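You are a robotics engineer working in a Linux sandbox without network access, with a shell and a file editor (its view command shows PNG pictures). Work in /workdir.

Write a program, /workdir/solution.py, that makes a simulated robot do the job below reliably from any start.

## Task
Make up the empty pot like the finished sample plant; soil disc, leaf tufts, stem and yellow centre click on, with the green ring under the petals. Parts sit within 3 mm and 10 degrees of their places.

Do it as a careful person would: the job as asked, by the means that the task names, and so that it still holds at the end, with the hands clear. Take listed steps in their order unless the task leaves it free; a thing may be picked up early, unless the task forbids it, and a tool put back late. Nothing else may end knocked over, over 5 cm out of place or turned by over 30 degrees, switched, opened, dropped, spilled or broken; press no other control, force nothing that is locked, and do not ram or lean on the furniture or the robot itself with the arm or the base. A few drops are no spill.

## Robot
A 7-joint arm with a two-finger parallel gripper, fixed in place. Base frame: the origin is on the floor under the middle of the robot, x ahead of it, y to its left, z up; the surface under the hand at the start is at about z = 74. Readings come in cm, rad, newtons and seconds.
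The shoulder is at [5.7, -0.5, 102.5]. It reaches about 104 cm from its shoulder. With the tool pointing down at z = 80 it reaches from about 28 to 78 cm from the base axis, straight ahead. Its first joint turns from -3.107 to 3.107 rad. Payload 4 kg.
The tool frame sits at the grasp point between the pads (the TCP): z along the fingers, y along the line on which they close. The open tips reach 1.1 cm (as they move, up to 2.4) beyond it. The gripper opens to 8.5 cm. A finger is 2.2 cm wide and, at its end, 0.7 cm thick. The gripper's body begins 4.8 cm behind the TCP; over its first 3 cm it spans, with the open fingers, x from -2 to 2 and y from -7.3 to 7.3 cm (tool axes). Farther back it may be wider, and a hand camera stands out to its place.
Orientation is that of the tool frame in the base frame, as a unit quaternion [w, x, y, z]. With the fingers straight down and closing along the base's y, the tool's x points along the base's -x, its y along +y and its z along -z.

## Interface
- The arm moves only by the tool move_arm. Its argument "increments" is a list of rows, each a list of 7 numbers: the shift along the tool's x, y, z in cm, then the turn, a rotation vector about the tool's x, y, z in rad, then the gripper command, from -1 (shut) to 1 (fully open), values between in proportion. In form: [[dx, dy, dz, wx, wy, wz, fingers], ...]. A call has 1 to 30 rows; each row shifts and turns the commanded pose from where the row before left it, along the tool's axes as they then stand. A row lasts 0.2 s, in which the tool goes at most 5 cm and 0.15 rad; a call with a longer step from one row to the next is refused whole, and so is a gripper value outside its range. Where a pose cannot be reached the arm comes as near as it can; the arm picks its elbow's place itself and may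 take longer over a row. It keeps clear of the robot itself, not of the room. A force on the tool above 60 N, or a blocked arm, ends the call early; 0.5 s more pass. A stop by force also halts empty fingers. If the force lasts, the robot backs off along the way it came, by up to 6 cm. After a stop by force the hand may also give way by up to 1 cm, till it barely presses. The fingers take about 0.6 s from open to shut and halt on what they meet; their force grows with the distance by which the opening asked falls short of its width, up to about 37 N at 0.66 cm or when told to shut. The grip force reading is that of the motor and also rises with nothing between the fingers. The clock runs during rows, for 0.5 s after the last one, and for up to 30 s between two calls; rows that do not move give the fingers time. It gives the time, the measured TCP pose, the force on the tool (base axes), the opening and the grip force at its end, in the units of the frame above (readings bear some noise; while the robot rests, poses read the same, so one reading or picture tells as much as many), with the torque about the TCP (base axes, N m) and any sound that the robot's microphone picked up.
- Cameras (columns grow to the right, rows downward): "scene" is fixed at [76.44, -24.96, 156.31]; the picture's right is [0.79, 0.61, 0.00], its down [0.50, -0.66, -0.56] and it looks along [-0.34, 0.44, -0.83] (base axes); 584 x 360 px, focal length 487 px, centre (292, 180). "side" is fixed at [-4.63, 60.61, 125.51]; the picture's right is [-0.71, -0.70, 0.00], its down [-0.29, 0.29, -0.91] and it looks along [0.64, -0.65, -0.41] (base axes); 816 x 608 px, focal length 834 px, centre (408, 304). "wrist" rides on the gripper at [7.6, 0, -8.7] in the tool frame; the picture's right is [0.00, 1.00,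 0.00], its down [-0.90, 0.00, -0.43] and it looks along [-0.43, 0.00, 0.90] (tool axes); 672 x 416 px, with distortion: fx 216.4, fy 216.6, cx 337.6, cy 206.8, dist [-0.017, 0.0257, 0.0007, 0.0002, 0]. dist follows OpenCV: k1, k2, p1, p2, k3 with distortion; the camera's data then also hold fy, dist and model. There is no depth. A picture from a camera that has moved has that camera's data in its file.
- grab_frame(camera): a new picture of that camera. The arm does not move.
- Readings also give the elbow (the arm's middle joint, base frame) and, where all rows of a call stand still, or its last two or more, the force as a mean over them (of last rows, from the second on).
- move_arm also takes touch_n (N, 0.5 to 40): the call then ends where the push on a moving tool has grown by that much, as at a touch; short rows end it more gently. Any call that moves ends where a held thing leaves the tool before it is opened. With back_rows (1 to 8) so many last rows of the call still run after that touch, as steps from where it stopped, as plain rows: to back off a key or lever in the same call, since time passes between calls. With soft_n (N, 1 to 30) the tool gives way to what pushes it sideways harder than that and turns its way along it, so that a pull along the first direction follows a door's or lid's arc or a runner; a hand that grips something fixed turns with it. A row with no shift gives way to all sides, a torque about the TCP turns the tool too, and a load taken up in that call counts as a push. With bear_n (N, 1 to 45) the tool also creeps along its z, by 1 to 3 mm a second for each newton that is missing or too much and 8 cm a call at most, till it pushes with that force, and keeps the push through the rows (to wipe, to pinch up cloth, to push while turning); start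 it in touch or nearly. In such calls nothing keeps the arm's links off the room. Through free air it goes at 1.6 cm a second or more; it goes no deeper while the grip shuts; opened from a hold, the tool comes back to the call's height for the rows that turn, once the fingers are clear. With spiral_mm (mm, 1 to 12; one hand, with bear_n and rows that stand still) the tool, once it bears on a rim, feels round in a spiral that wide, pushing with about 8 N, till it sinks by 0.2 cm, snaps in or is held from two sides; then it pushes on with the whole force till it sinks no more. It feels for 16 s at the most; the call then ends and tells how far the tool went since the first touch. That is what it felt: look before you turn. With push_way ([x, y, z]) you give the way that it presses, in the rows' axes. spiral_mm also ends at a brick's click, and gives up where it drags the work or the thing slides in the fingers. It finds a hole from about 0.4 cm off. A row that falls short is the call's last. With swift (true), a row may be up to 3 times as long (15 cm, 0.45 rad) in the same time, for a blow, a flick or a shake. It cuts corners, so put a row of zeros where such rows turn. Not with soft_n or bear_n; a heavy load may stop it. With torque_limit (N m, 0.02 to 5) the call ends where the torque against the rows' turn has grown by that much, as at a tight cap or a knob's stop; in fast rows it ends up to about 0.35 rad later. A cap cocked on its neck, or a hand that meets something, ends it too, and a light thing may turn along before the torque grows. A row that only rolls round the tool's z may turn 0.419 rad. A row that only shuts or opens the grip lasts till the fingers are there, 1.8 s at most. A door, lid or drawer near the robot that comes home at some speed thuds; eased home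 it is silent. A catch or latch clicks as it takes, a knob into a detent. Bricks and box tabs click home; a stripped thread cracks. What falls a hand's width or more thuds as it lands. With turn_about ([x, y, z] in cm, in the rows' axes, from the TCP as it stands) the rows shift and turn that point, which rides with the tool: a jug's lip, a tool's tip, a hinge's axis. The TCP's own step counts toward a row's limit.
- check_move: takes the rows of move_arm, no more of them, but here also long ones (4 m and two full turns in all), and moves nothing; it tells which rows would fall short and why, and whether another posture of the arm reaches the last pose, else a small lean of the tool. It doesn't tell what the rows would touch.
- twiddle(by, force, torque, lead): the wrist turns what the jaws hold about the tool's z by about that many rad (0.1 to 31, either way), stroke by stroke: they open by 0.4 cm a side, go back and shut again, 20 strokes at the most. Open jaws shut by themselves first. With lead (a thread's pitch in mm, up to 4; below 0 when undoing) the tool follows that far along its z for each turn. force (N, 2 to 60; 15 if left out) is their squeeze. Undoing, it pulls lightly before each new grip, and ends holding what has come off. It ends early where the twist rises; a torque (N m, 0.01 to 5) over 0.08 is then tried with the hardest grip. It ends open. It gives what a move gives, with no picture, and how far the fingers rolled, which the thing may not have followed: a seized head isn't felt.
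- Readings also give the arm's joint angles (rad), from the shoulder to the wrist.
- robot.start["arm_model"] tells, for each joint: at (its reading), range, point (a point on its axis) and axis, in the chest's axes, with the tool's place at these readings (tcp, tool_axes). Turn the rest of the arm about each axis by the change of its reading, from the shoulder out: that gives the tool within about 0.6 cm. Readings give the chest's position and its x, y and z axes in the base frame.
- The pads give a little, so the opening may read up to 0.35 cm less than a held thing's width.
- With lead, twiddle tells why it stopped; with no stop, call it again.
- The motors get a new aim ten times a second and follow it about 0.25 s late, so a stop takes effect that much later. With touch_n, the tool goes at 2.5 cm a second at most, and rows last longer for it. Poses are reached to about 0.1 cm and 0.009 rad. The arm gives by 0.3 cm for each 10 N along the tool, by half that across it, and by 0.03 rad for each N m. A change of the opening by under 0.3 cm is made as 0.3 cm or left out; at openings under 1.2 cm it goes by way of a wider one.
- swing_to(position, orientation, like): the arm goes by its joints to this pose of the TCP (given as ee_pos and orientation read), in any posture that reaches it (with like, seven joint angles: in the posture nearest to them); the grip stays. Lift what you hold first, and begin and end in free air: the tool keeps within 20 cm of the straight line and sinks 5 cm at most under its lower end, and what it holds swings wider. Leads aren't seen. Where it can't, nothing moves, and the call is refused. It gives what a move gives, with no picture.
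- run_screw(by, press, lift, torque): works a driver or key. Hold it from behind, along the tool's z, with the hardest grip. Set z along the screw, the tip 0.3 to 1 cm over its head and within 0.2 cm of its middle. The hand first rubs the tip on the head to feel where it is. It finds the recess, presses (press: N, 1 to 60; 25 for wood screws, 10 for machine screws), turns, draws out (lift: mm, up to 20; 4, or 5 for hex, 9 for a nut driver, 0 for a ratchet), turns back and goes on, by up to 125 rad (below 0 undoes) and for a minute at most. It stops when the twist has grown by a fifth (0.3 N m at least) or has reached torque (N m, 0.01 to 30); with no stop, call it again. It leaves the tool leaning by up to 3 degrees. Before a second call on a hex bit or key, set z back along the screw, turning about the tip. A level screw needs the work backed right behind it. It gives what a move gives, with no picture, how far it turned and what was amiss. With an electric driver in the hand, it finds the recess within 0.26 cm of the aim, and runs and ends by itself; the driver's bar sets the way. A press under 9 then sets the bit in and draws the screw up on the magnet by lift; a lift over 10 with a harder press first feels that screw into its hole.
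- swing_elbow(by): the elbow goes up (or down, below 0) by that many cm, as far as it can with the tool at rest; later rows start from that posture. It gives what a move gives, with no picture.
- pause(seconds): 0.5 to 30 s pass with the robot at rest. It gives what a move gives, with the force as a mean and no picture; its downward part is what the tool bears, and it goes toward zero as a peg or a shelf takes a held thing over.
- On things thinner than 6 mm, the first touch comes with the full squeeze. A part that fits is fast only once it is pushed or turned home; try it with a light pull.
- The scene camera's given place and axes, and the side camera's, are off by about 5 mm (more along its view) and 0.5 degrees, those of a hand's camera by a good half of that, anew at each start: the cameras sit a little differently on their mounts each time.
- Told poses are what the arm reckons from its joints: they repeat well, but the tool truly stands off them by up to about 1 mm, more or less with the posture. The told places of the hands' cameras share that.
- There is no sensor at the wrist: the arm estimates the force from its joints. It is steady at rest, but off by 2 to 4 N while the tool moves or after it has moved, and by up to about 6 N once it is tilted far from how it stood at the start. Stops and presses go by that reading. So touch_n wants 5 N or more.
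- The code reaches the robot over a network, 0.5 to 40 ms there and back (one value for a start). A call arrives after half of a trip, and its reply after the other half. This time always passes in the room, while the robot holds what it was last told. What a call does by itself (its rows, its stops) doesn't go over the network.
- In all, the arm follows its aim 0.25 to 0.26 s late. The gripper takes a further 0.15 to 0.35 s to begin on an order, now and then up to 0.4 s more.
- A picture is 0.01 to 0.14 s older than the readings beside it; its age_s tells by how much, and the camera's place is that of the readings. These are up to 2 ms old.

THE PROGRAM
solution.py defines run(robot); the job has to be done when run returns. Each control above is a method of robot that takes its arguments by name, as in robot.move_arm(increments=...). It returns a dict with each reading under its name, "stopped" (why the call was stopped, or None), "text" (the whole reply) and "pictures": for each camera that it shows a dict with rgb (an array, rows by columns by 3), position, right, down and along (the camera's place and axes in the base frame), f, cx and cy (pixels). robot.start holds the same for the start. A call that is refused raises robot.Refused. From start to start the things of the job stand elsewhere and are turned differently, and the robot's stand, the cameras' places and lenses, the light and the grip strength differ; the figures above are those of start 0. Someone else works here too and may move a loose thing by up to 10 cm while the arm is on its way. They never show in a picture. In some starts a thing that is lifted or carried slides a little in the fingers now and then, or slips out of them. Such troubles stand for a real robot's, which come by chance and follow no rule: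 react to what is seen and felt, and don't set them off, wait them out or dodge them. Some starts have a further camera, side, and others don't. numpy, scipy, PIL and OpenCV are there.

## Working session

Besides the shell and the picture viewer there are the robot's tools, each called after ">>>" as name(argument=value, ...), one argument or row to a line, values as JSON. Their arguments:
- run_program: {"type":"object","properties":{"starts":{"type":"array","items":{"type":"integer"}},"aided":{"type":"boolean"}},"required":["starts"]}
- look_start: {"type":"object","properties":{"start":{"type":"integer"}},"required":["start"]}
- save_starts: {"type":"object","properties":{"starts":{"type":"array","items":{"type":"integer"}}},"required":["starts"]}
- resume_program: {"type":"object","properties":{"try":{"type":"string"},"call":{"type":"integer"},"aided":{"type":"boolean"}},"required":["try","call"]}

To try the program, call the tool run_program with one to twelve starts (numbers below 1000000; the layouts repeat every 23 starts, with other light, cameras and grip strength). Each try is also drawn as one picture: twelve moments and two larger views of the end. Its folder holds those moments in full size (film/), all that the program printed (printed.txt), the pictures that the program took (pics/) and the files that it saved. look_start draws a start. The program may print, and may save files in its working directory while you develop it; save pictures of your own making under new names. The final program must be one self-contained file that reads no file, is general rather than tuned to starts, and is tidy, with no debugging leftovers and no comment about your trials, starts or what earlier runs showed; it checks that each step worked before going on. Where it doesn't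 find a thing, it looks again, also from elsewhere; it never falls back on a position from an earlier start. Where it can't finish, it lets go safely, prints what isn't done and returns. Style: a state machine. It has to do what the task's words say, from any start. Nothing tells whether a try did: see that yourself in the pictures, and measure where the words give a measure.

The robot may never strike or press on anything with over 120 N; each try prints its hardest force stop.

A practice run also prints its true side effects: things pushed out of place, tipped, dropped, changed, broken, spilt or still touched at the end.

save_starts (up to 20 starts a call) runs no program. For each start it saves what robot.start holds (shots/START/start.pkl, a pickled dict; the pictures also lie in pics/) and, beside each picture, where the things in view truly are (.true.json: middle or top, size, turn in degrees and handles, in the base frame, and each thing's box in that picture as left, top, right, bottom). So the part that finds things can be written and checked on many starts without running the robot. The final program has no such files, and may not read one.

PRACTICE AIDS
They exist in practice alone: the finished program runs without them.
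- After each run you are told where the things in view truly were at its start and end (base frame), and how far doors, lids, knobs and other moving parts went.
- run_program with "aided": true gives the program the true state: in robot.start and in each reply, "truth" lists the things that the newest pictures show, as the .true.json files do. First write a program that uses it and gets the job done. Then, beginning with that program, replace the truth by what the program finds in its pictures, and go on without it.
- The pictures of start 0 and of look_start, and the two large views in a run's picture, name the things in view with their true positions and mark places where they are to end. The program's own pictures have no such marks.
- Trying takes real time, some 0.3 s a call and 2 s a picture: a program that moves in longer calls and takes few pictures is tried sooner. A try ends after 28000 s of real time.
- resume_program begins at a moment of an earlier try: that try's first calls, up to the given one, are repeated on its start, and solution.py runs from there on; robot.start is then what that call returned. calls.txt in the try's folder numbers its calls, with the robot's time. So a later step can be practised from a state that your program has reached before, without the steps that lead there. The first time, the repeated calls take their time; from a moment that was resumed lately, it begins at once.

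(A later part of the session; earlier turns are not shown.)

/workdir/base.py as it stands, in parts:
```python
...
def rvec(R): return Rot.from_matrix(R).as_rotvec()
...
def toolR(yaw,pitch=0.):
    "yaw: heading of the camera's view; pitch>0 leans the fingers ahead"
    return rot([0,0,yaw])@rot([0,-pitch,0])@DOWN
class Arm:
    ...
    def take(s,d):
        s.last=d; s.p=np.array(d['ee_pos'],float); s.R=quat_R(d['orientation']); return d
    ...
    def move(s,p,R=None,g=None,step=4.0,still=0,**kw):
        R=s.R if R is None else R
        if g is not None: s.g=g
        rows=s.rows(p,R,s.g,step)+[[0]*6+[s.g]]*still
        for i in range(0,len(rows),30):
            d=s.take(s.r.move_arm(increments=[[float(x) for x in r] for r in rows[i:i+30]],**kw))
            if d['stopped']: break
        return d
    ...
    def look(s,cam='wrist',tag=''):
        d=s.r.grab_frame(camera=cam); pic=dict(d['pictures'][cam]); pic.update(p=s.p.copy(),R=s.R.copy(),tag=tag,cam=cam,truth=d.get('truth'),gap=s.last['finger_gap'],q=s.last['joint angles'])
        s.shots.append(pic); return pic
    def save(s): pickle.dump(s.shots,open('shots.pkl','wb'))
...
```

```bash
cd /workdir; cat $(ls -d runs/* | tail -1)/printed.txt
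```

```text
move [ 0.  -0.1  0. ] [ 0.     0.002 -0.002] [-1.0, -0.1, 1.6] 2.1 [0.468, 0.684, 0.714, 1.288, -0.44, 1.328, -2.902] [30.29, 11.5, 134.8]
still [ 0.   -0.08  0.  ] [ 0.     0.002 -0.002] [-1.1, -0.1, 1.6] 3.7 [0.468, 0.684, 0.716, 1.288, -0.44, 1.328, -2.902] [30.29, 11.5, 134.8]
pause [ 0.   -0.08  0.  ] [ 0.     0.002 -0.002] [-1.1, -0.2, 1.6] 5.2 [0.468, 0.684, 0.716, 1.288, -0.44, 1.328, -2.902] [30.29, 11.5, 134.8]
again [-0.01  0.05 -0.01] [ 0.     0.002 -0.002] [-1.1, -0.4, 2.0] 5.9 [0.471, 0.684, 0.716, 1.286, -0.44, 1.328, -2.906] [30.29, 11.61, 134.79]
again [-0.01  0.04 -0.01] [ 0.     0.002 -0.002] [-1.1, -0.4, 2.0] 6.7 [0.469, 0.684, 0.716, 1.286, -0.44, 1.328, -2.904] [30.29, 11.61, 134.79]
again [0.05 0.03 0.09] [ 0.    -0.006  0.006] [-0.9, -0.5, 2.1] 7.4 [0.475, 0.679, 0.719, 1.297, -0.442, 1.318, -2.911] [30.09, 11.6, 134.99]
clock: 8.5
ee_pos: [60.01, 4.98, 95.99]
orientation: [0.003, 0.003, 1.0, -0.001]
force: [-0.3, 0.0, 2.2]
torque: [0.03, 0.03, -0.02]
finger_gap: 8.53
gripper_force: 0.0
joint angles: [0.419, 0.658, 0.604, 1.295, -0.368, 1.295, -2.964]
elbow: [30.0, 10.01, 135.58]
out of reach, approached as far as the arm can: row 1
chest position: [0.01, 0.01, 102.5]
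chest axes: [[1.0, 0.0, 0.0], [0.0, 1.0, 0.0], [0.0, 0.0, 1.0]]
elbow [ 0.01 -0.02 -0.01] [ 0.002 -0.006  0.006] [-0.3, 0.0, 2.2] 8.5 [0.419, 0.658, 0.604, 1.295, -0.368, 1.295, -2.964] [30.0, 10.01, 135.58]
again [ 0.02 -0.02  0.  ] [-0.004  0.    -0.002] [-0.1, -0.1, 2.6] 9.2 [0.41, 0.66, 0.6, 1.286, -0.372, 1.306, -2.951] [30.2, 9.79, 135.49]
again [ 0.02 -0.03 -0.01] [-0.004  0.    -0.002] [-0.1, -0.2, 2.5] 10.0 [0.41, 0.661, 0.6, 1.286, -0.372, 1.306, -2.953] [30.2, 9.79, 135.49]
[0.03, 0, 0] [-0.04  0.06  0.02] [0.006 0.    0.006] [0.1, -0.1, 2.6] 10.7 [0.421, 0.661, 0.607, 1.285, -0.365, 1.304, -2.969] [30.09, 10.11, 135.41]
[0.03, 0, 0] [-0.04  0.   -0.02] [ 0.006  0.002 -0.002] [0.1, -0.3, 2.5] 11.5 [0.421, 0.661, 0.604, 1.285, -0.363, 1.304, -2.962] [30.09, 10.11, 135.41]
[0, 0.05, 0] [ 0.06 -0.03 -0.01] [-0.006  0.002 -0.002] [-0.2, 1.2, 2.1] 12.2 [0.41, 0.661, 0.6, 1.283, -0.374, 1.307, -2.953] [30.21, 9.8, 135.39]
[0, -0.05, 0] [0.05 0.02 0.02] [ 0.    -0.006 -0.002] [0.3, 1.7, 1.8] 13.0 [0.417, 0.66, 0.602, 1.29, -0.368, 1.299, -2.957] [30.11, 9.9, 135.5]
[0.1, 0, 0] [-0.04 -0.05 -0.03] [0.002 0.004 0.006] [0.7, 1.8, 1.9] 13.7 [0.412, 0.667, 0.604, 1.278, -0.37, 1.311, -2.962] [30.39, 9.99, 135.3]
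[-0.1, 0, 0] [0.04 0.11 0.03] [ 0.     0.002 -0.006] [0.3, 2.0, 2.5] 14.5 [0.414, 0.663, 0.6, 1.281, -0.37, 1.307, -2.955] [30.22, 9.99, 135.39]
[0, 0, -1] [-0.07 -0.11  0.06] [-0.006 -0.004  0.004] [1.4, -0.4, 1.1] 15.2 [0.412, 0.667, 0.599, 1.309, -0.38, 1.274, -2.95] [30.31, 9.89, 135.31]
[0, 0, -3] [0.02 0.02 0.04] [0.    0.002 0.004] [1.1, -0.5, 1.3] 15.9 [0.414, 0.7, 0.59, 1.351, -0.393, 1.21, -2.939] [31.28, 10.41, 134.37]
[0, 0, 4] [-0.01  0.02 -0.06] [ 0.006 -0.006 -0.006] [0.3, 0.7, 2.1] 16.7 [0.422, 0.66, 0.609, 1.29, -0.367, 1.299, -2.955] [30.0, 10.09, 135.49]
yaw-1.5 [-0.07  0.03 -0.09] [ 0.004 -0.004 -0.838] [1.3, -1.2, 0.7] 18.9 [0.661, 1.306, 2.007, 1.297, -1.405, 2.051, -3.065] [38.99, 23.91, 112.91]
yaw-3 [-0.17 -0.09 -0.11] [-0.002 -0.008 -2.34 ] [1.1, -0.1, 0.8] 19.6 [0.663, 1.306, 2.007, 1.304, -1.401, 2.047, -3.06] [39.01, 24.01, 112.9]
yaw-1.5 [-0.25 -0.17 -0.09] [-0.006 -0.003 -0.832] [1.4, 0.2, 0.6] 20.4 [0.665, 1.304, 2.007, 1.316, -1.403, 2.046, -3.06] [38.98, 23.99, 112.98]
yaw0 [ 0.03 -0.01 -0.1 ] [0.002 0.004 0.   ] [1.7, -0.5, -0.1] 22.1 [0.707, 1.084, 1.642, 1.293, -1.112, 1.763, -2.494] [35.32, 23.41, 121.6]
yaw1.0 [ 0.01  0.02 -0.05] [ 0.001 -0.002  0.001] [1.5, 1.0, -0.3] 24.2 [0.705, 0.997, 1.499, 1.299, -1.002, 1.66, -1.546] [33.87, 22.3, 124.8]
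yaw0 [-0.02  0.01  0.06] [ 0.004  0.002 -0.002] [-0.4, -0.9, -2.0] 26.4 [0.71, 1.086, 1.649, 1.293, -1.112, 1.766, -2.491] [35.21, 23.5, 121.59]
far [-0.01  0.06  0.03] [ 0.002 -0.002  0.   ] [0.4, -0.2, 1.5] 28.5 [1.332, 1.103, 1.827, 1.604, -1.082, 1.78, -2.754] [16.2, 36.5, 120.89]
again [0.02 0.03 0.04] [ 0.    -0.002 -0.002] [0.3, -0.2, 1.6] 29.2 [1.33, 1.103, 1.826, 1.604, -1.082, 1.782, -2.752] [16.29, 36.4, 120.9]
far [-0.13 -0.08 -0.44] [-0.01   0.004  0.006] [1.5, 0.3, 1.0] 32.2 [0.072, 1.152, 1.452, 0.651, -1.227, 1.841, -2.548] [44.7, 1.59, 118.99]
again [ 0.   -0.17  0.16] [ 0.    -0.006 -0.004] [0.8, -1.1, -1.0] 32.9 [0.075, 1.143, 1.456, 0.651, -1.22, 1.836, -2.539] [44.49, 1.8, 119.29]
far [ 0.04  0.13 -0.13] [0.008 0.    0.   ] [1.1, -0.8, -0.8] 35.9 [1.333, 1.107, 1.822, 1.599, -1.079, 1.778, -2.761] [16.21, 36.48, 120.8]
again [ 0.01 -0.01 -0.02] [-0.006  0.004  0.   ] [0.0, -0.7, -0.5] 36.6 [1.325, 1.096, 1.819, 1.606, -1.082, 1.78, -2.752] [16.4, 36.31, 121.19]
far [ 0.04 -0.09  0.05] [0.    0.002 0.   ] [0.2, 0.5, 0.9] 38.6 [0.709, 1.082, 1.642, 1.297, -1.112, 1.761, -2.491] [35.2, 23.4, 121.7]
again [0.   0.09 0.  ] [ 0.004 -0.002  0.   ] [-0.7, -0.7, 1.4] 39.3 [0.716, 1.084, 1.646, 1.304, -1.112, 1.756, -2.492] [35.1, 23.68, 121.6]
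would fall short: row 1 (row 1: joint 7 at its end (1 is at the shoulder); short by 15.2 cm and 0.0 rad; no clear posture reaches the last pose from here)
{'stopped': None, 'text': 'every row is in reach', 'every row is in reach': '', 'truth': [{'name': 'empty flower pot', 'centre': [55.1, -6.2, 78.6], 'size': [10.1, 10.1, 7.5], 'yaw': -112.0, 'tilt': 0, 'foot_top_z': [74.9, 82.4]}, {'name': 'sepal ring', 'centre': [58.8, -23.4, 75.4], 'size': [2.0, 2.0, 1.0], 'yaw': -91.0, 'tilt': 0, 'foot_top_z': [74.9, 75.9]}, {'name': 'petal ring', 'centre': [46.4, -18.5, 74.9], 'size': [5.8, 5.1, 1.5], 'yaw': 180.0, 'tilt': 10, 'foot_top_z': [73.5, 76.2]}, {'name': 'soil disc', 'centre': [54.1, 7.5, 76.6], 'size': [8.9, 8.9, 3.5], 'yaw': -78.0, 'tilt': 0, 'foot_top_z': [74.9, 78.4]}, {'name': 'leaf tuft', 'centre': [64.4, 4.0, 78.7], 'size': [3.4, 3.3, 7.7], 'yaw': -90.0, 'tilt': 0, 'foot_top_z': [74.9, 82.6]}, {'name': 'leaf tuft', 'centre': [68.6, 12.6, 78.7], 'size': [3.4, 3.3, 7.7], 'yaw': 132.0, 'tilt': 0, 'foot_top_z': [74.9, 82.6]}, {'name': 'leaf tuft', 'centre': [59.9, 21.9, 78.7], 'size': [3.4, 3.3, 7.7], 'yaw': -4.0, 'tilt': 0, 'foot_top_z': [74.9, 82.6]}, {'name': 'leaf tuft', 'centre': [34.0, 2.0, 77.8], 'size': [3.4, 3.3, 7.7], 'yaw': -30.0, 'tilt': 0, 'foot_top_z': [74.0, 81.7]}, {'name': 'flower stem', 'centre': [62.9, -16.5, 81.2], 'size': [1.2, 1.2, 12.6], 'yaw': -90.0, 'tilt': 0, 'foot_top_z': [74.9, 87.5]}, {'name': 'flower centre', 'centre': [65.3, -8.1, 75.8], 'size': [1.5, 1.5, 1.8], 'yaw': 108.0, 'tilt': 0, 'foot_top_z': [74.9, 76.6]}, {'name': 'plant kit board', 'centre': [63.9, -6.0, 74.8], 'size': [84.0, 32.0, 1.7], 'yaw': -90.0, 'tilt': 0, 'foot_top_z': [74.0, 75.7]}, {'name': 'white odds dish', 'centre': [58.4, 44.0, 75.1], 'size': [10.0, 10.0, 2.2], 'yaw':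 -90.0, 'tilt': 0, 'foot_top_z': [74.0, 76.2]}], 'pictures': {}}
clock: 54.7
ee_pos: [59.98, 5.05, 95.98]
orientation: [0.0, -0.001, 1.0, -0.003]
force: [0.8, -1.0, 2.4]
torque: [0.29, 0.19, -0.03]
finger_gap: 8.53
gripper_force: 0.0
joint angles: [-0.361, 0.805, -0.958, 1.25, 0.648, 1.4, 2.597]
elbow: [33.71, -11.42, 132.0]
chest position: [0.01, 0.01, 102.5]
chest axes: [[1.0, 0.0, 0.0], [0.0, 1.0, 0.0], [0.0, 0.0, 1.0]]
0.5 6.39 0.0 56.0
0 4.19 0.0 57.2
-0.5 2.11 0.1 58.4
-0.7 1.33 0.0 59.5
-0.8 0.84 0.0 60.7
-0.9 0.47 0.1 62.3
-1 0.0 22.0 63.4
```

```bash
cd /workdir; cat > solution.py <<'E'
import sys, os
sys.path.insert(0,'/workdir')
from base import *
np.set_printoptions(precision=4,suppress=True,linewidth=150)
def q_of(R):
    x,y,z,w=Rot.from_matrix(R).as_quat(); return [w,x,y,z]
def run(robot):
    a=Arm(robot)
    R=toolR(np.pi); tgt=np.array([55,5,100.])
    d=a.take(robot.swing_to(position=list(tgt),orientation=q_of(R),like=[0.1,0.6,0,1.2,0,1.3,0])); print(d['clock'],d['joint angles'])
    def rep(t): print(t,np.round(a.p-tgt,3),np.round(rvec(R.T@a.R),4),a.last['joint angles'])
    for i in range(14):
        a.take(robot.move_arm(increments=[[0.015,0,0,0,0,0,1]])); rep('x')
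    for i in range(6):
        a.take(robot.move_arm(increments=[[0,0,0.3,0,0,0,1]])); rep('z')
    for i in range(3):
        a.take(robot.move_arm(increments=[[0,0,0.05,0,0,0,1]]*6,touch_n=8)); rep('zt')
    for i in range(3):
        a.take(robot.move_arm(increments=[[0,0,0,0,0,0,1]]*1,bear_n=3)); rep('bear')
    c=robot.start['pictures']['side']; P=c['position']+c['along']*55; P[2]=104; print(P)
    az=np.arctan2(c['along'][1],c['along'][0])
    for g in (1,-1):
      for k in (0,1):
        y=az+np.pi+k*np.pi/2
        d=a.move(P,toolR(y),g=g,still=3); print(d['joint angles'],d['stopped']); a.look('side'); a.look()
    a.save()
E
```

```text
(no output)
```

>>> run_program(
  starts=[3],
)

```text
start 3: the program ran to its end; ended at 45 s after 39 calls; force stops 0; side effects: none; picture: runs/005_start3/film.png
truly, at the start (base frame, cm): empty flower pot middle [55.1, -6.2, 78.6], turned -112.0 degrees; sepal ring middle [58.8, -23.4, 75.4], turned -91.0 degrees; petal ring middle [46.4, -18.5, 74.9], turned 180.0 degrees; soil disc middle [54.1, 7.5, 76.6], turned -78.0 degrees; leaf tuft middle [64.4, 4.0, 78.7], turned -90.0 degrees; leaf tuft middle [68.6, 12.6, 78.7], turned 132.0 degrees; leaf tuft middle [59.9, 21.9, 78.7], turned -4.0 degrees; leaf tuft middle [34.0, 2.0, 77.8], turned -30.0 degrees; flower stem middle [62.9, -16.5, 81.2], turned -90.0 degrees; flower centre middle [65.3, -8.1, 75.8], turned 108.0 degrees; plant kit board middle [63.9, -6.0, 74.8], turned -90.0 degrees; tennis ball middle [56.4, -37.0, 78.6], turned 90.0 degrees; blue odds dish middle [56.4, -37.0, 76.0], turned -90.0 degrees
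truly, at the end (base frame, cm): empty flower pot middle [55.1, -6.2, 78.6], turned -112.0 degrees; sepal ring middle [58.8, -23.4, 75.4], turned -91.0 degrees; petal ring middle [46.4, -18.5, 74.9], turned 180.0 degrees; soil disc middle [54.1, 7.5, 76.6], turned -78.0 degrees; leaf tuft middle [64.4, 4.0, 78.7], turned -90.0 degrees; leaf tuft middle [68.6, 12.6, 78.7], turned 132.0 degrees; leaf tuft middle [59.9, 21.9, 78.7], turned -4.0 degrees; leaf tuft middle [34.0, 2.0, 77.8], turned -30.0 degrees; flower stem middle [62.9, -16.5, 81.2], turned -90.0 degrees; flower centre middle [65.3, -8.1, 75.8], turned 108.0 degrees; white odds dish middle [58.4, 44.0, 75.1], turned -90.0 degrees
 0.478, -0.087, 1.382, 0.042, 1.286, -0.134]
x [ 0.02 -0.04  0.01] [-0.    -0.004 -0.   ] [0.044, 0.478, -0.087, 1.382, 0.042, 1.286, -0.134]
x [ 0.02 -0.04  0.01] [-0.    -0.004 -0.   ] [0.044, 0.478, -0.087, 1.382, 0.042, 1.286, -0.134]
x [0.08 0.04 0.02] [-0.    -0.004 -0.   ] [0.045, 0.48, -0.087, 1.379, 0.042, 1.288, -0.134]
x [0.09 0.04 0.  ] [-0.    -0.004 -0.   ] [0.045, 0.48, -0.087, 1.379, 0.042, 1.288, -0.134]
x [0.09 0.04 0.01] [-0.    -0.004 -0.   ] [0.045, 0.48, -0.087, 1.379, 0.042, 1.288, -0.134]
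x [0.09 0.04 0.01] [-0.    -0.004 -0.   ] [0.045, 0.48, -0.087, 1.379, 0.042, 1.288, -0.134]
x [0.09 0.04 0.01] [-0.    -0.004 -0.   ] [0.045, 0.48, -0.087, 1.379, 0.042, 1.288, -0.134]
x [0.09 0.04 0.01] [-0.    -0.004 -0.   ] [0.045, 0.48, -0.087, 1.379, 0.042, 1.288, -0.134]
x [0.09 0.04 0.01] [-0.    -0.004 -0.   ] [0.045, 0.48, -0.087, 1.379, 0.042, 1.288, -0.134]
x [0.09 0.04 0.01] [-0.    -0.004 -0.   ] [0.045, 0.48, -0.087, 1.379, 0.042, 1.288, -0.134]
x [0.09 0.04 0.01] [-0.    -0.004 -0.   ] [0.045, 0.48, -0.087, 1.379, 0.042, 1.288, -0.134]
z [ 0.16 -0.05 -0.3 ] [-0.    -0.004 -0.   ] [0.044, 0.485, -0.087, 1.382, 0.042, 1.281, -0.134]
z [ 0.15 -0.04 -0.64] [-0.    -0.004 -0.   ] [0.044, 0.487, -0.087, 1.389, 0.044, 1.271, -0.134]
z [ 0.11  0.04 -0.91] [-0.    -0.004 -0.   ] [0.045, 0.487, -0.087, 1.398, 0.044, 1.262, -0.136]
z [ 0.15 -0.01 -1.24] [-0.    -0.004 -0.   ] [0.045, 0.49, -0.087, 1.403, 0.044, 1.253, -0.136]
z [ 0.15  0.01 -1.57] [-0.    -0.006 -0.   ] [0.045, 0.494, -0.087, 1.408, 0.044, 1.244, -0.136]
z [ 0.15  0.01 -1.77] [-0.    -0.004 -0.   ] [0.045, 0.496, -0.087, 1.414, 0.044, 1.237, -0.136]
zt [ 0.16  0.02 -2.1 ] [-0.    -0.004 -0.   ] [0.045, 0.497, -0.087, 1.421, 0.044, 1.229, -0.136]
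zt [ 0.15  0.01 -2.41] [-0.    -0.004 -0.   ] [0.045, 0.501, -0.087, 1.428, 0.044, 1.22, -0.136]
zt [ 0.13  0.03 -2.75] [-0.    -0.004 -0.   ] [0.045, 0.503, -0.087, 1.435, 0.045, 1.211, -0.136]
bear [ 0.14  0.03 -2.74] [-0.    -0.004 -0.   ] [0.045, 0.503, -0.087, 1.435, 0.045, 1.21, -0.136]
bear [ 0.11  0.02 -2.94] [-0.    -0.004 -0.   ] [0.045, 0.504, -0.086, 1.438, 0.045, 1.204, -0.136]
bear [ 0.15  0.03 -3.06] [-0.    -0.004 -0.   ] [0.045, 0.504, -0.086, 1.442, 0.045, 1.201, -0.136]
[ 36.366  18.993 104.   ]
[0.532, 0.134, -0.026, 1.737, 0.002, 1.267, -1.644] None
[0.4, 0.145, -0.178, 1.728, 0.026, 1.271, -0.101] None
[0.529, 0.14, -0.037, 1.728, 0.014, 1.274, -1.656] None
[0.389, 0.147, -0.192, 1.726, 0.028, 1.272, -0.105] None
```

```bash
cd /workdir; cat $(ls -d runs/* | tail -1)/printed.txt | head -30
```

```text
8.1 [0.044, 0.478, -0.089, 1.382, 0.042, 1.286, -0.134]
x [ 0.02 -0.04  0.02] [-0.    -0.004 -0.   ] [0.044, 0.478, -0.087, 1.382, 0.042, 1.286, -0.134]
x [ 0.02 -0.04  0.01] [-0.    -0.004 -0.   ] [0.044, 0.478, -0.087, 1.382, 0.042, 1.286, -0.134]
x [ 0.02 -0.04  0.01] [-0.    -0.004 -0.   ] [0.044, 0.478, -0.087, 1.382, 0.042, 1.286, -0.134]
x [ 0.02 -0.04  0.01] [-0.    -0.004 -0.   ] [0.044, 0.478, -0.087, 1.382, 0.042, 1.286, -0.134]
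x [ 0.02 -0.04  0.01] [-0.    -0.004 -0.   ] [0.044, 0.478, -0.087, 1.382, 0.042, 1.286, -0.134]
x [0.08 0.04 0.02] [-0.    -0.004 -0.   ] [0.045, 0.48, -0.087, 1.379, 0.042, 1.288, -0.134]
x [0.09 0.04 0.  ] [-0.    -0.004 -0.   ] [0.045, 0.48, -0.087, 1.379, 0.042, 1.288, -0.134]
x [0.09 0.04 0.01] [-0.    -0.004 -0.   ] [0.045, 0.48, -0.087, 1.379, 0.042, 1.288, -0.134]
x [0.09 0.04 0.01] [-0.    -0.004 -0.   ] [0.045, 0.48, -0.087, 1.379, 0.042, 1.288, -0.134]
x [0.09 0.04 0.01] [-0.    -0.004 -0.   ] [0.045, 0.48, -0.087, 1.379, 0.042, 1.288, -0.134]
x [0.09 0.04 0.01] [-0.    -0.004 -0.   ] [0.045, 0.48, -0.087, 1.379, 0.042, 1.288, -0.134]
x [0.09 0.04 0.01] [-0.    -0.004 -0.   ] [0.045, 0.48, -0.087, 1.379, 0.042, 1.288, -0.134]
x [0.09 0.04 0.01] [-0.    -0.004 -0.   ] [0.045, 0.48, -0.087, 1.379, 0.042, 1.288, -0.134]
x [0.09 0.04 0.01] [-0.    -0.004 -0.   ] [0.045, 0.48, -0.087, 1.379, 0.042, 1.288, -0.134]
z [ 0.16 -0.05 -0.3 ] [-0.    -0.004 -0.   ] [0.044, 0.485, -0.087, 1.382, 0.042, 1.281, -0.134]
z [ 0.15 -0.04 -0.64] [-0.    -0.004 -0.   ] [0.044, 0.487, -0.087, 1.389, 0.044, 1.271, -0.134]
z [ 0.11  0.04 -0.91] [-0.    -0.004 -0.   ] [0.045, 0.487, -0.087, 1.398, 0.044, 1.262, -0.136]
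z [ 0.15 -0.01 -1.24] [-0.    -0.004 -0.   ] [0.045, 0.49, -0.087, 1.403, 0.044, 1.253, -0.136]
z [ 0.15  0.01 -1.57] [-0.    -0.006 -0.   ] [0.045, 0.494, -0.087, 1.408, 0.044, 1.244, -0.136]
z [ 0.15  0.01 -1.77] [-0.    -0.004 -0.   ] [0.045, 0.496, -0.087, 1.414, 0.044, 1.237, -0.136]
zt [ 0.16  0.02 -2.1 ] [-0.    -0.004 -0.   ] [0.045, 0.497, -0.087, 1.421, 0.044, 1.229, -0.136]
zt [ 0.15  0.01 -2.41] [-0.    -0.004 -0.   ] [0.045, 0.501, -0.087, 1.428, 0.044, 1.22, -0.136]
zt [ 0.13  0.03 -2.75] [-0.    -0.004 -0.   ] [0.045, 0.503, -0.087, 1.435, 0.045, 1.211, -0.136]
bear [ 0.14  0.03 -2.74] [-0.    -0.004 -0.   ] [0.045, 0.503, -0.087, 1.435, 0.045, 1.21, -0.136]
bear [ 0.11  0.02 -2.94] [-0.    -0.004 -0.   ] [0.045, 0.504, -0.086, 1.438, 0.045, 1.204, -0.136]
bear [ 0.15  0.03 -3.06] [-0.    -0.004 -0.   ] [0.045, 0.504, -0.086, 1.442, 0.045, 1.201, -0.136]
[ 36.366  18.993 104.   ]
[0.532, 0.134, -0.026, 1.737, 0.002, 1.267, -1.644] None
[0.4, 0.145, -0.178, 1.728, 0.026, 1.271, -0.101] None
```

```bash
cd /workdir; cat > geo.py <<'E'
import numpy as np, cv2, pickle
def proj(pic,P):
    P=np.asarray(P,float); d=P-pic['position']; z=d@pic['along']; x=d@pic['right']/z; y=d@pic['down']/z
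    if 'dist' in pic:
        k1,k2,p1,p2,k3=pic['dist']; r2=x*x+y*y; s=1+k1*r2+k2*r2**2+k3*r2**3
        x,y=x*s+2*p1*x*y+p2*(r2+2*x*x), y*s+p1*(r2+2*y*y)+2*p2*x*y
    return np.stack([pic['f']*x+pic['cx'],pic.get('fy',pic['f'])*y+pic['cy']],-1)
E
python3 - <<'E'
from geo import *
S=pickle.load(open('runs/005_start3/shots.pkl','rb'))
out=[]
for pic in S[::2]:
    im=cv2.cvtColor((255*(pic['rgb']/255.)**0.6).astype(np.uint8),cv2.COLOR_RGB2BGR)
    s=1.5; im=cv2.resize(im,None,fx=s,fy=s,interpolation=cv2.INTER_CUBIC)
    R,p=pic['R'],pic['p']
    ax=0 if abs(R[:,0]@pic['right'])>0.7 else 1
    for z in range(-20,4,2):
        for u in range(-12,13,2):
            v=np.array([0,0,z],float); v[ax]=u
            q=proj(pic,p+R@v)*s; cv2.circle(im,tuple(int(x) for x in q),2 if (u and z) else 3,(0,255,255) if (u and z) else (0,0,255),-1)
    c=(proj(pic,p)*s).astype(int); print(c,ax)
    out.append(im[0:max(c[1]+100,500),c[0]-250:c[0]+250][:520])
cv2.imwrite('v/a.png',np.hstack(out))
E
```

```text
[613 381] 1
[611 380] 0
[611 380] 1
[610 380] 0
```

View /workdir/v/a.png

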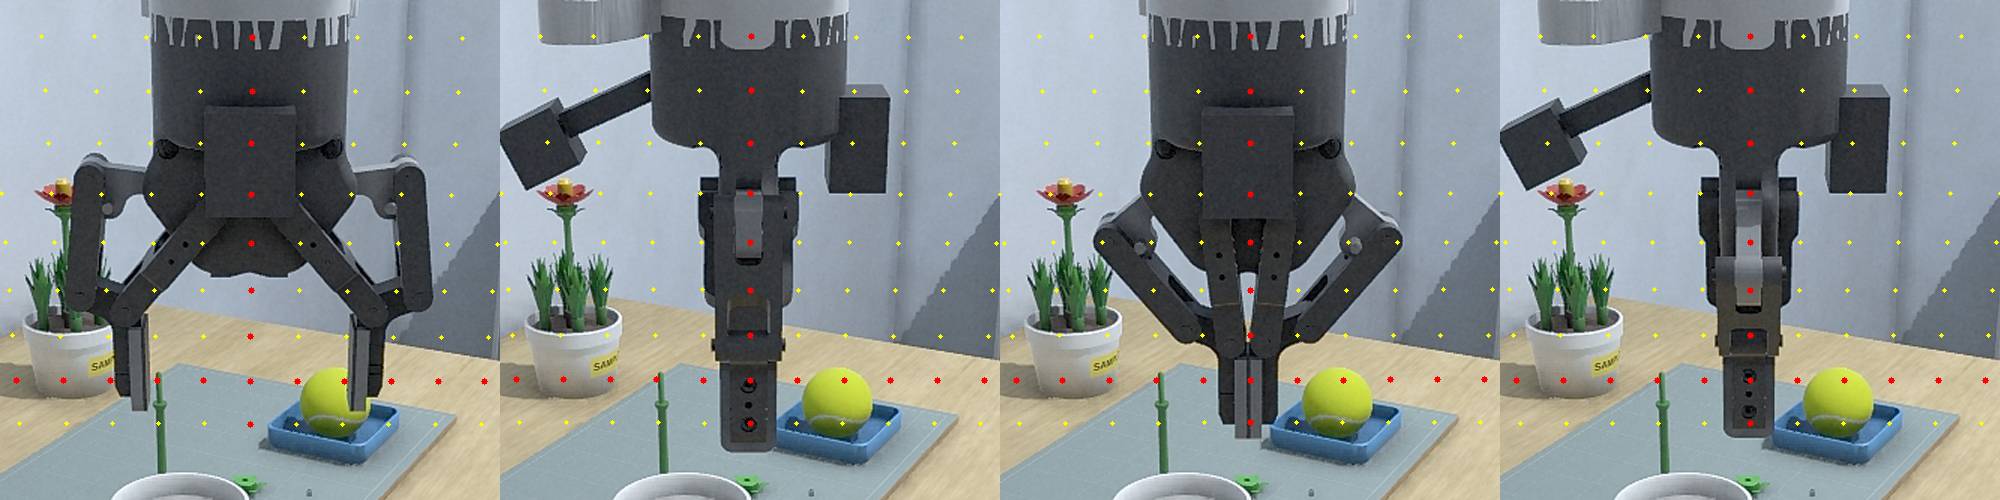

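```bash
cd /workdir; cat > base.py <<'E'
import numpy as np, cv2, pickle, time
from scipy.spatial.transform import Rotation as Rot
np.set_printoptions(precision=3,suppress=True,linewidth=170)
def quat_R(q): return Rot.from_quat([q[1],q[2],q[3],q[0]]).as_matrix()
def q_of(R):
    x,y,z,w=Rot.from_matrix(R).as_quat(); return [w,x,y,z]
def rot(v): return Rot.from_rotvec(np.asarray(v,float)).as_matrix()
def rvec(R): return Rot.from_matrix(R).as_rotvec()
def wrap(a): return (a+np.pi)%(2*np.pi)-np.pi
FLIP=np.diag([1.,-1,-1])
def toolR(h,pitch=0.):
    "h: heading of the tool's x (camera side); pitch>0 swings the tips to the camera side"
    return rot([0,0,h])@FLIP@rot([0,pitch,0])
def split(R):
    z=R[:,2]; ax=np.cross([0,0,-1],z); s=np.linalg.norm(ax); t=ax/s*np.arctan2(s,-z[2]) if s>1e-9 else np.zeros(3)
    U=rot(-t)@R; return t,np.arctan2(U[1,0],U[0,0])
def azim(p,R):
    w=p-31*R[:,2]; return np.arctan2(w[1],w[0]-6)
def gcmd(gap): return float(np.clip(gap/4.26-1,-1,1))
def tip(gap): return 2.4-1.3*(gap/8.5)**2.4
class Arm:
    def __init__(s,robot):
        s.r=robot; s.g=1.0 if robot.start['finger_gap']>8 else -1; s.take(robot.start); s.shots=[]; s.truth=robot.start.get('truth')
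    def take(s,d):
        s.last=d; s.p=np.array(d['ee_pos'],float); s.R=quat_R(d['orientation']); return d
    def call(s,rows,**kw):
        for i in range(0,len(rows),30):
            d=s.take(s.r.move_arm(increments=[[float(x) for x in r] for r in rows[i:i+30]],**kw))
            if d['stopped']: break
        return d
    def move(s,p,R=None,g=None,step=4.0,still=0,**kw):
        R=s.R if R is None else R; p=np.asarray(p,float)
        if g is not None: s.g=g
        t0,h0=split(s.R); t1,h1=split(R); a0,a1=azim(s.p,s.R),azim(p,R)
        dh=wrap(h1-a1)-wrap(h0-a0)+wrap(a1-a0)
        n=int(max(1,np.ceil(np.linalg.norm(p-s.p)/step),np.ceil((abs(dh)+np.linalg.norm(t1-t0))/0.14)))
        Rs=[rot(t0+(t1-t0)*i/n)@toolR(h0+dh*i/n) for i in range(n+1)]
        rows=[list(Rs[i].T@(p-s.p)/n)+list(rvec(Rs[i].T@Rs[i+1]))+[s.g] for i in range(n)]
        return s.call(rows+[[0]*6+[s.g]]*still,**kw)
    def shift(s,v,step=4.0,**kw):
        v=np.asarray(v,float); n=int(max(1,np.ceil(np.linalg.norm(v)/step)))
        return s.call([list(s.R.T@v/n)+[0,0,0,s.g]]*n,**kw)
    def grip(s,g,n=1):
        s.g=g; return s.call([[0]*6+[g]]*n)
    def look(s,cam='wrist',tag=''):
        d=s.r.grab_frame(camera=cam); pic=dict(d['pictures'][cam]); pic.update(p=s.p.copy(),R=s.R.copy(),tag=tag,cam=cam,truth=d.get('truth'),gap=s.last['finger_gap'],q=s.last['joint angles'])
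        s.truth=d.get('truth'); s.shots.append(pic); return pic
    def save(s): pickle.dump(s.shots,open('shots.pkl','wb'))
    def rep(s,t):
        d=s.last; std=('clock','ee_pos','orientation','force','torque','finger_gap','gripper_force','joint angles','elbow','joints allow','chest')
        print(t,s.p,'F',d['force'],'gap',d['finger_gap'],d['gripper_force'],'t',d['clock'],'|',' ; '.join(l for l in d['text'].split('\n') if not l.startswith(std)))
def things(T,name): return [t for t in T if t['name']==name]
def show(T,*names):
    for t in T:
        if t['name'] in names: print('   true',t['name'],t['centre'],'yaw',t['yaw'],'tilt',t['tilt'],t['foot_top_z'])
E
cat > solution.py <<'E'
import sys, os
sys.path.insert(0,'/workdir')
from base import *
def run(robot):
    a=Arm(robot); T=robot.start['truth']
    a.take(robot.swing_to(position=[55,5,100],orientation=q_of(toolR(0)),like=[0.1,0.6,0,1.2,0,1.3,0]))
    disc=things(T,'soil disc')[0]; pot=np.array(things(T,'empty flower pot')[0]['centre']); c=np.array(disc['centre'])
    h=wrap(4*np.radians(disc['yaw']))/4
    a.move([c[0],c[1],90],toolR(h),g=gcmd(3.2)); a.move([c[0],c[1],82],toolR(h)); a.rep('over disc'); a.look(tag='disc')
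    a.shift([0,0,-5],step=0.3,touch_n=6); a.rep('touch disc top'); a.shift([0,0,0.4]); a.rep('up'); a.look(tag='disc low')
    a.grip(-1); a.rep('grip'); a.look(tag='disc gripped')
    a.shift([0,0,12]); a.rep('lift'); a.look(tag='disc held'); show(a.truth,'soil disc')
    a.move([pot[0],pot[1],a.p[2]],toolR(0)); a.move([pot[0],pot[1],87],toolR(0)); a.rep('over pot'); a.look(tag='disc over pot'); show(a.truth,'soil disc','empty flower pot')
    a.shift([0,0,-5],step=0.3,touch_n=6); a.rep('touch'); a.look(tag='touch'); show(a.truth,'soil disc','empty flower pot')
    for f in (8,15,25,35):
        a.call([[0]*6+[-1]]*5,bear_n=f); a.rep('bear%d'%f)
    a.look(tag='pressed'); show(a.truth,'soil disc','empty flower pot')
    a.grip(gcmd(3)); a.rep('open'); a.shift([0,0,3]); a.look(tag='placed'); show(a.truth,'soil disc','empty flower pot'); a.shift([0,0,10])
    tufts=sorted(things(T,'leaf tuft'),key=lambda t:np.hypot(*t['centre'][:2]))
    for t,depth in zip(tufts[:3],(2,3.5,5.5)):
        c=np.array(t['centre']); h=np.arctan2(c[1],c[0])
        a.move([c[0],c[1],96],toolR(h),g=gcmd(5)); a.move([c[0],c[1],86],toolR(h)); a.look(tag='tuft')
        a.move([c[0],c[1],82.6-depth+2.35],toolR(h),step=1); a.rep('at tuft'); a.look(tag='tuft low')
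        a.grip(-1); a.rep('grip'); a.look(tag='tuft gripped'); a.look('side'); 
        a.shift([0,0,2]); a.look(tag='tuft held'); show(a.truth,'leaf tuft')
        a.shift([0,0,-2],step=.5); a.grip(gcmd(5)); a.shift([0,0,15])
    a.save()
E
```

```text
(no output)
```

>>> run_program(
  starts=[16],
  aided=true,
)

```text
start 16: the program ran to its end; ended at 66 s after 64 calls; force stops 0; side effects: none; picture: runs/006_start16/film.png
truly, at the start (base frame, cm): empty flower pot middle [53.9, -3.8, 78.6], turned -26.0 degrees; sepal ring middle [43.8, 7.9, 74.5], turned 104.0 degrees; petal ring middle [48.3, -21.3, 75.7], turned -122.0 degrees; soil disc middle [54.1, 12.5, 76.6], turned -78.0 degrees; leaf tuft middle [73.9, -4.6, 78.7], turned -159.0 degrees; leaf tuft middle [66.2, 0.9, 78.7], turned 91.0 degrees; leaf tuft middle [62.2, 32.1, 78.7], turned 37.0 degrees; leaf tuft middle [49.2, 24.5, 78.7], turned 178.0 degrees; flower stem middle [62.9, -11.5, 81.2], turned -90.0 degrees; flower centre middle [59.7, -22.1, 75.8], turned -45.0 degrees; tennis ball middle [56.4, -32.0, 78.6], turned 90.0 degrees; blue odds dish middle [56.4, -32.0, 76.0], turned -90.0 degrees; plant kit board middle [63.9, -1.0, 74.8], turned -90.0 degrees
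truly, at the end (base frame, cm): empty flower pot middle [53.9, -3.8, 78.6], turned -26.0 degrees; sepal ring middle [43.8, 7.9, 74.5], turned 104.0 degrees; petal ring middle [48.3, -21.3, 75.7], turned -122.0 degrees; soil disc middle [53.9, -3.8, 82.5], turned -90.0 degrees; leaf tuft middle [73.9, -4.6, 78.7], turned -159.0 degrees; leaf tuft middle [66.3, 0.9, 78.7], turned 91.0 degrees; leaf tuft middle [62.2, 32.1, 78.7], turned 36.0 degrees; leaf tuft middle [49.2, 24.5, 78.7], turned 178.0 degrees; flower stem middle [62.9, -11.5, 81.2], turned -90.0 degrees; flower centre middle [59.7, -22.1, 75.8], turned -45.0 degrees; white odds dish middle [58.4, 49.0, 75.1], turned -90.0 degrees; plant kit board middle [63.9, -1.0, 74.8], turned -90.0 degrees
 yaw -90.0 tilt 0 [83.4, 87.0]
touch [53.87 -3.74 84.31] F [1.0, -0.7, 0.9] gap 1.6 23.2 t 22.1 | stopped in row 12: the force on the tool changed by as much as was asked; the commanded pose now lies on the row's line, as far along as the tool got
   true empty flower pot [53.9, -3.8, 78.6] yaw -26.0 tilt 0 [74.9, 82.4]
   true soil disc [53.9, -3.7, 82.6] yaw -90.0 tilt 0 [80.8, 84.4]
bear8 [53.9  -3.75 84.29] F [-0.8, -0.5, 7.5] gap 1.6 22.8 t 23.7 | mean force: [-0.61, -0.48, 6.8]
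bear15 [53.92 -3.76 84.27] F [-3.2, -0.4, 15.0] gap 1.6 22.5 t 25.2 | mean force: [-2.78, -0.29, 14.01]
bear25 [53.94 -3.79 83.89] F [-5.0, -0.3, 22.3] gap 1.6 22.7 t 26.8 | mean force: [-5.21, -0.01, 20.36] ; heard: snap
bear35 [53.95 -3.79 83.88] F [-8.9, -0.2, 35.1] gap 1.6 23.2 t 28.3 | mean force: [-8.45, -0.18, 33.31]
   true empty flower pot [53.9, -3.8, 78.6] yaw -26.0 tilt 0 [74.9, 82.4]
   true soil disc [53.9, -3.8, 82.5] yaw -90.0 tilt 0 [80.7, 84.2]
open [54.09 -3.77 83.82] F [1.1, 0.0, 0.8] gap 2.96 0.0 t 29.7 | mean force: [-0.13, 0.07, 1.0]
   true empty flower pot [53.9, -3.8, 78.6] yaw -26.0 tilt 0 [74.9, 82.4]
   true soil disc [53.9, -3.8, 82.5] yaw -90.0 tilt 0 [80.7, 84.2]
at tuft [49.21 24.48 82.94] F [-1.3, -0.6, 0.7] gap 4.96 0.1 t 36.3 | 
grip [49.18 24.46 82.94] F [-0.8, -0.7, 0.2] gap 3.28 22.1 t 38.0 | mean force: [-0.97, -0.56, 0.62]
   true leaf tuft [73.9, -4.6, 78.7] yaw -159.0 tilt 0 [74.9, 82.6]
   true leaf tuft [66.2, 0.9, 78.7] yaw 91.0 tilt 0 [74.9, 82.6]
   true leaf tuft [62.2, 32.1, 78.7] yaw 37.0 tilt 0 [74.9, 82.6]
   true leaf tuft [49.2, 24.5, 80.8] yaw 178.0 tilt 0 [76.9, 84.6]
at tuft [66.16  0.9  81.36] F [0.4, -1.5, 0.5] gap 5.04 0.1 t 47.5 | 
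grip [66.17  0.92 81.39] F [0.6, -1.4, 0.6] gap 3.4 22.6 t 49.4 | mean force: [0.41, -1.43, 0.66]
   true leaf tuft [73.9, -4.6, 78.7] yaw -159.0 tilt 0 [74.9, 82.6]
   true leaf tuft [66.2, 0.9, 80.7] yaw 91.0 tilt 0 [76.9, 84.6]
   true leaf tuft [62.2, 32.1, 78.7] yaw 37.0 tilt 0 [74.9, 82.6]
   true leaf tuft [49.2, 24.5, 78.7] yaw 178.0 tilt 0 [74.9, 82.6]
at tuft [62.17 32.03 79.43] F [0.5, -0.4, -0.1] gap 5.04 0.1 t 59.5 | 
grip [62.18 32.04 79.47] F [0.8, -0.1, 0.3] gap 3.6 17.2 t 61.2 | mean force: [0.61, -0.26, 0.12]
   true leaf tuft [73.9, -4.6, 78.7] yaw -159.0 tilt 0 [74.9, 82.6]
   true leaf tuft [66.3, 0.9, 78.7] yaw 91.0 tilt 0 [74.9, 82.6]
   true leaf tuft [62.2, 32.1, 80.9] yaw 37.0 tilt 0 [77.0, 84.7]
   true leaf tuft [49.2, 24.5, 78.7] yaw 178.0 tilt 0 [74.9, 82.6]
```

```bash
cd /workdir; cat $(ls -d runs/* | tail -1)/printed.txt | head -24
```

```text
over disc [54.01 12.46 81.93] F [-0.1, 0.0, 0.1] gap 3.24 0.1 t 9.8 | 
touch disc top [54.05 12.5  77.99] F [0.2, -0.7, 0.9] gap 3.24 0.0 t 13.6 | stopped in row 16: the force on the tool changed by as much as was asked; the commanded pose now lies on the row's line, as far along as the tool got
up [54.04 12.48 78.37] F [1.1, -0.9, -0.4] gap 3.24 0.1 t 14.4 | 
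grip [54.04 12.48 78.38] F [1.2, -0.8, -0.6] gap 1.6 22.9 t 15.5 | mean force: [1.02, -0.83, -0.66]
lift [54.06 12.55 90.46] F [1.0, -1.0, -0.8] gap 1.6 22.8 t 16.9 | 
   true soil disc [54.1, 12.6, 88.7] yaw -78.0 tilt 0 [87.0, 90.5]
over pot [53.8  -3.72 86.94] F [0.7, -0.7, -0.3] gap 1.6 22.8 t 19.2 | 
   true empty flower pot [53.9, -3.8, 78.6] yaw -26.0 tilt 0 [74.9, 82.4]
   true soil disc [53.9, -3.7, 85.2] yaw -90.0 tilt 0 [83.4, 87.0]
touch [53.87 -3.74 84.31] F [1.0, -0.7, 0.9] gap 1.6 23.2 t 22.1 | stopped in row 12: the force on the tool changed by as much as was asked; the commanded pose now lies on the row's line, as far along as the tool got
   true empty flower pot [53.9, -3.8, 78.6] yaw -26.0 tilt 0 [74.9, 82.4]
   true soil disc [53.9, -3.7, 82.6] yaw -90.0 tilt 0 [80.8, 84.4]
bear8 [53.9  -3.75 84.29] F [-0.8, -0.5, 7.5] gap 1.6 22.8 t 23.7 | mean force: [-0.61, -0.48, 6.8]
bear15 [53.92 -3.76 84.27] F [-3.2, -0.4, 15.0] gap 1.6 22.5 t 25.2 | mean force: [-2.78, -0.29, 14.01]
bear25 [53.94 -3.79 83.89] F [-5.0, -0.3, 22.3] gap 1.6 22.7 t 26.8 | mean force: [-5.21, -0.01, 20.36] ; heard: snap
bear35 [53.95 -3.79 83.88] F [-8.9, -0.2, 35.1] gap 1.6 23.2 t 28.3 | mean force: [-8.45, -0.18, 33.31]
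   true empty flower pot [53.9, -3.8, 78.6] yaw -26.0 tilt 0 [74.9, 82.4]
   true soil disc [53.9, -3.8, 82.5] yaw -90.0 tilt 0 [80.7, 84.2]
open [54.09 -3.77 83.82] F [1.1, 0.0, 0.8] gap 2.96 0.0 t 29.7 | mean force: [-0.13, 0.07, 1.0]
   true empty flower pot [53.9, -3.8, 78.6] yaw -26.0 tilt 0 [74.9, 82.4]
   true soil disc [53.9, -3.8, 82.5] yaw -90.0 tilt 0 [80.7, 84.2]
at tuft [49.21 24.48 82.94] F [-1.3, -0.6, 0.7] gap 4.96 0.1 t 36.3 | 
grip [49.18 24.46 82.94] F [-0.8, -0.7, 0.2] gap 3.28 22.1 t 38.0 | mean force: [-0.97, -0.56, 0.62]
   true leaf tuft [73.9, -4.6, 78.7] yaw -159.0 tilt 0 [74.9, 82.6]
```

```bash
cd /workdir; cat > sheet.py <<'E'
import sys, pickle, glob, cv2, numpy as np
def last(): return sorted(glob.glob('/workdir/runs/*'))[-1]
def bgr(pic,gamma=0.7): return cv2.cvtColor((255*(pic['rgb']/255.)**gamma).astype(np.uint8),cv2.COLOR_RGB2BGR)
def grid(ims,cols,name='a'):
    ims=list(ims)
    while len(ims)%cols: ims.append(ims[0]*0)
    cv2.imwrite(f'/workdir/v/{name}.png',np.vstack([np.hstack(ims[i:i+cols]) for i in range(0,len(ims),cols)]))
def wsheet(S,idx,box=(246,130,430,330),s=2,cols=5,name='a'):
    ims=[]
    for i in idx:
        im=cv2.resize(bgr(S[i])[box[1]:box[3],box[0]:box[2]],None,fx=s,fy=s,interpolation=cv2.INTER_CUBIC)
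        cv2.putText(im,f"{i} {S[i]['tag']}",(4,16),0,0.55,(0,255,255),1); ims.append(im)
    grid(ims,cols,name)
def load(run=None): return pickle.load(open((run or last())+'/shots.pkl','rb'))
E
python3 - <<'E'
from sheet import *
S=load()
idx=[i for i,p in enumerate(S) if p['cam']=='wrist' and p['tag'] in('disc low','disc held','disc over pot','placed','tuft','tuft held')]
wsheet(S,idx,box=(246,130,430,360))
E
```

```text
(no output)
```

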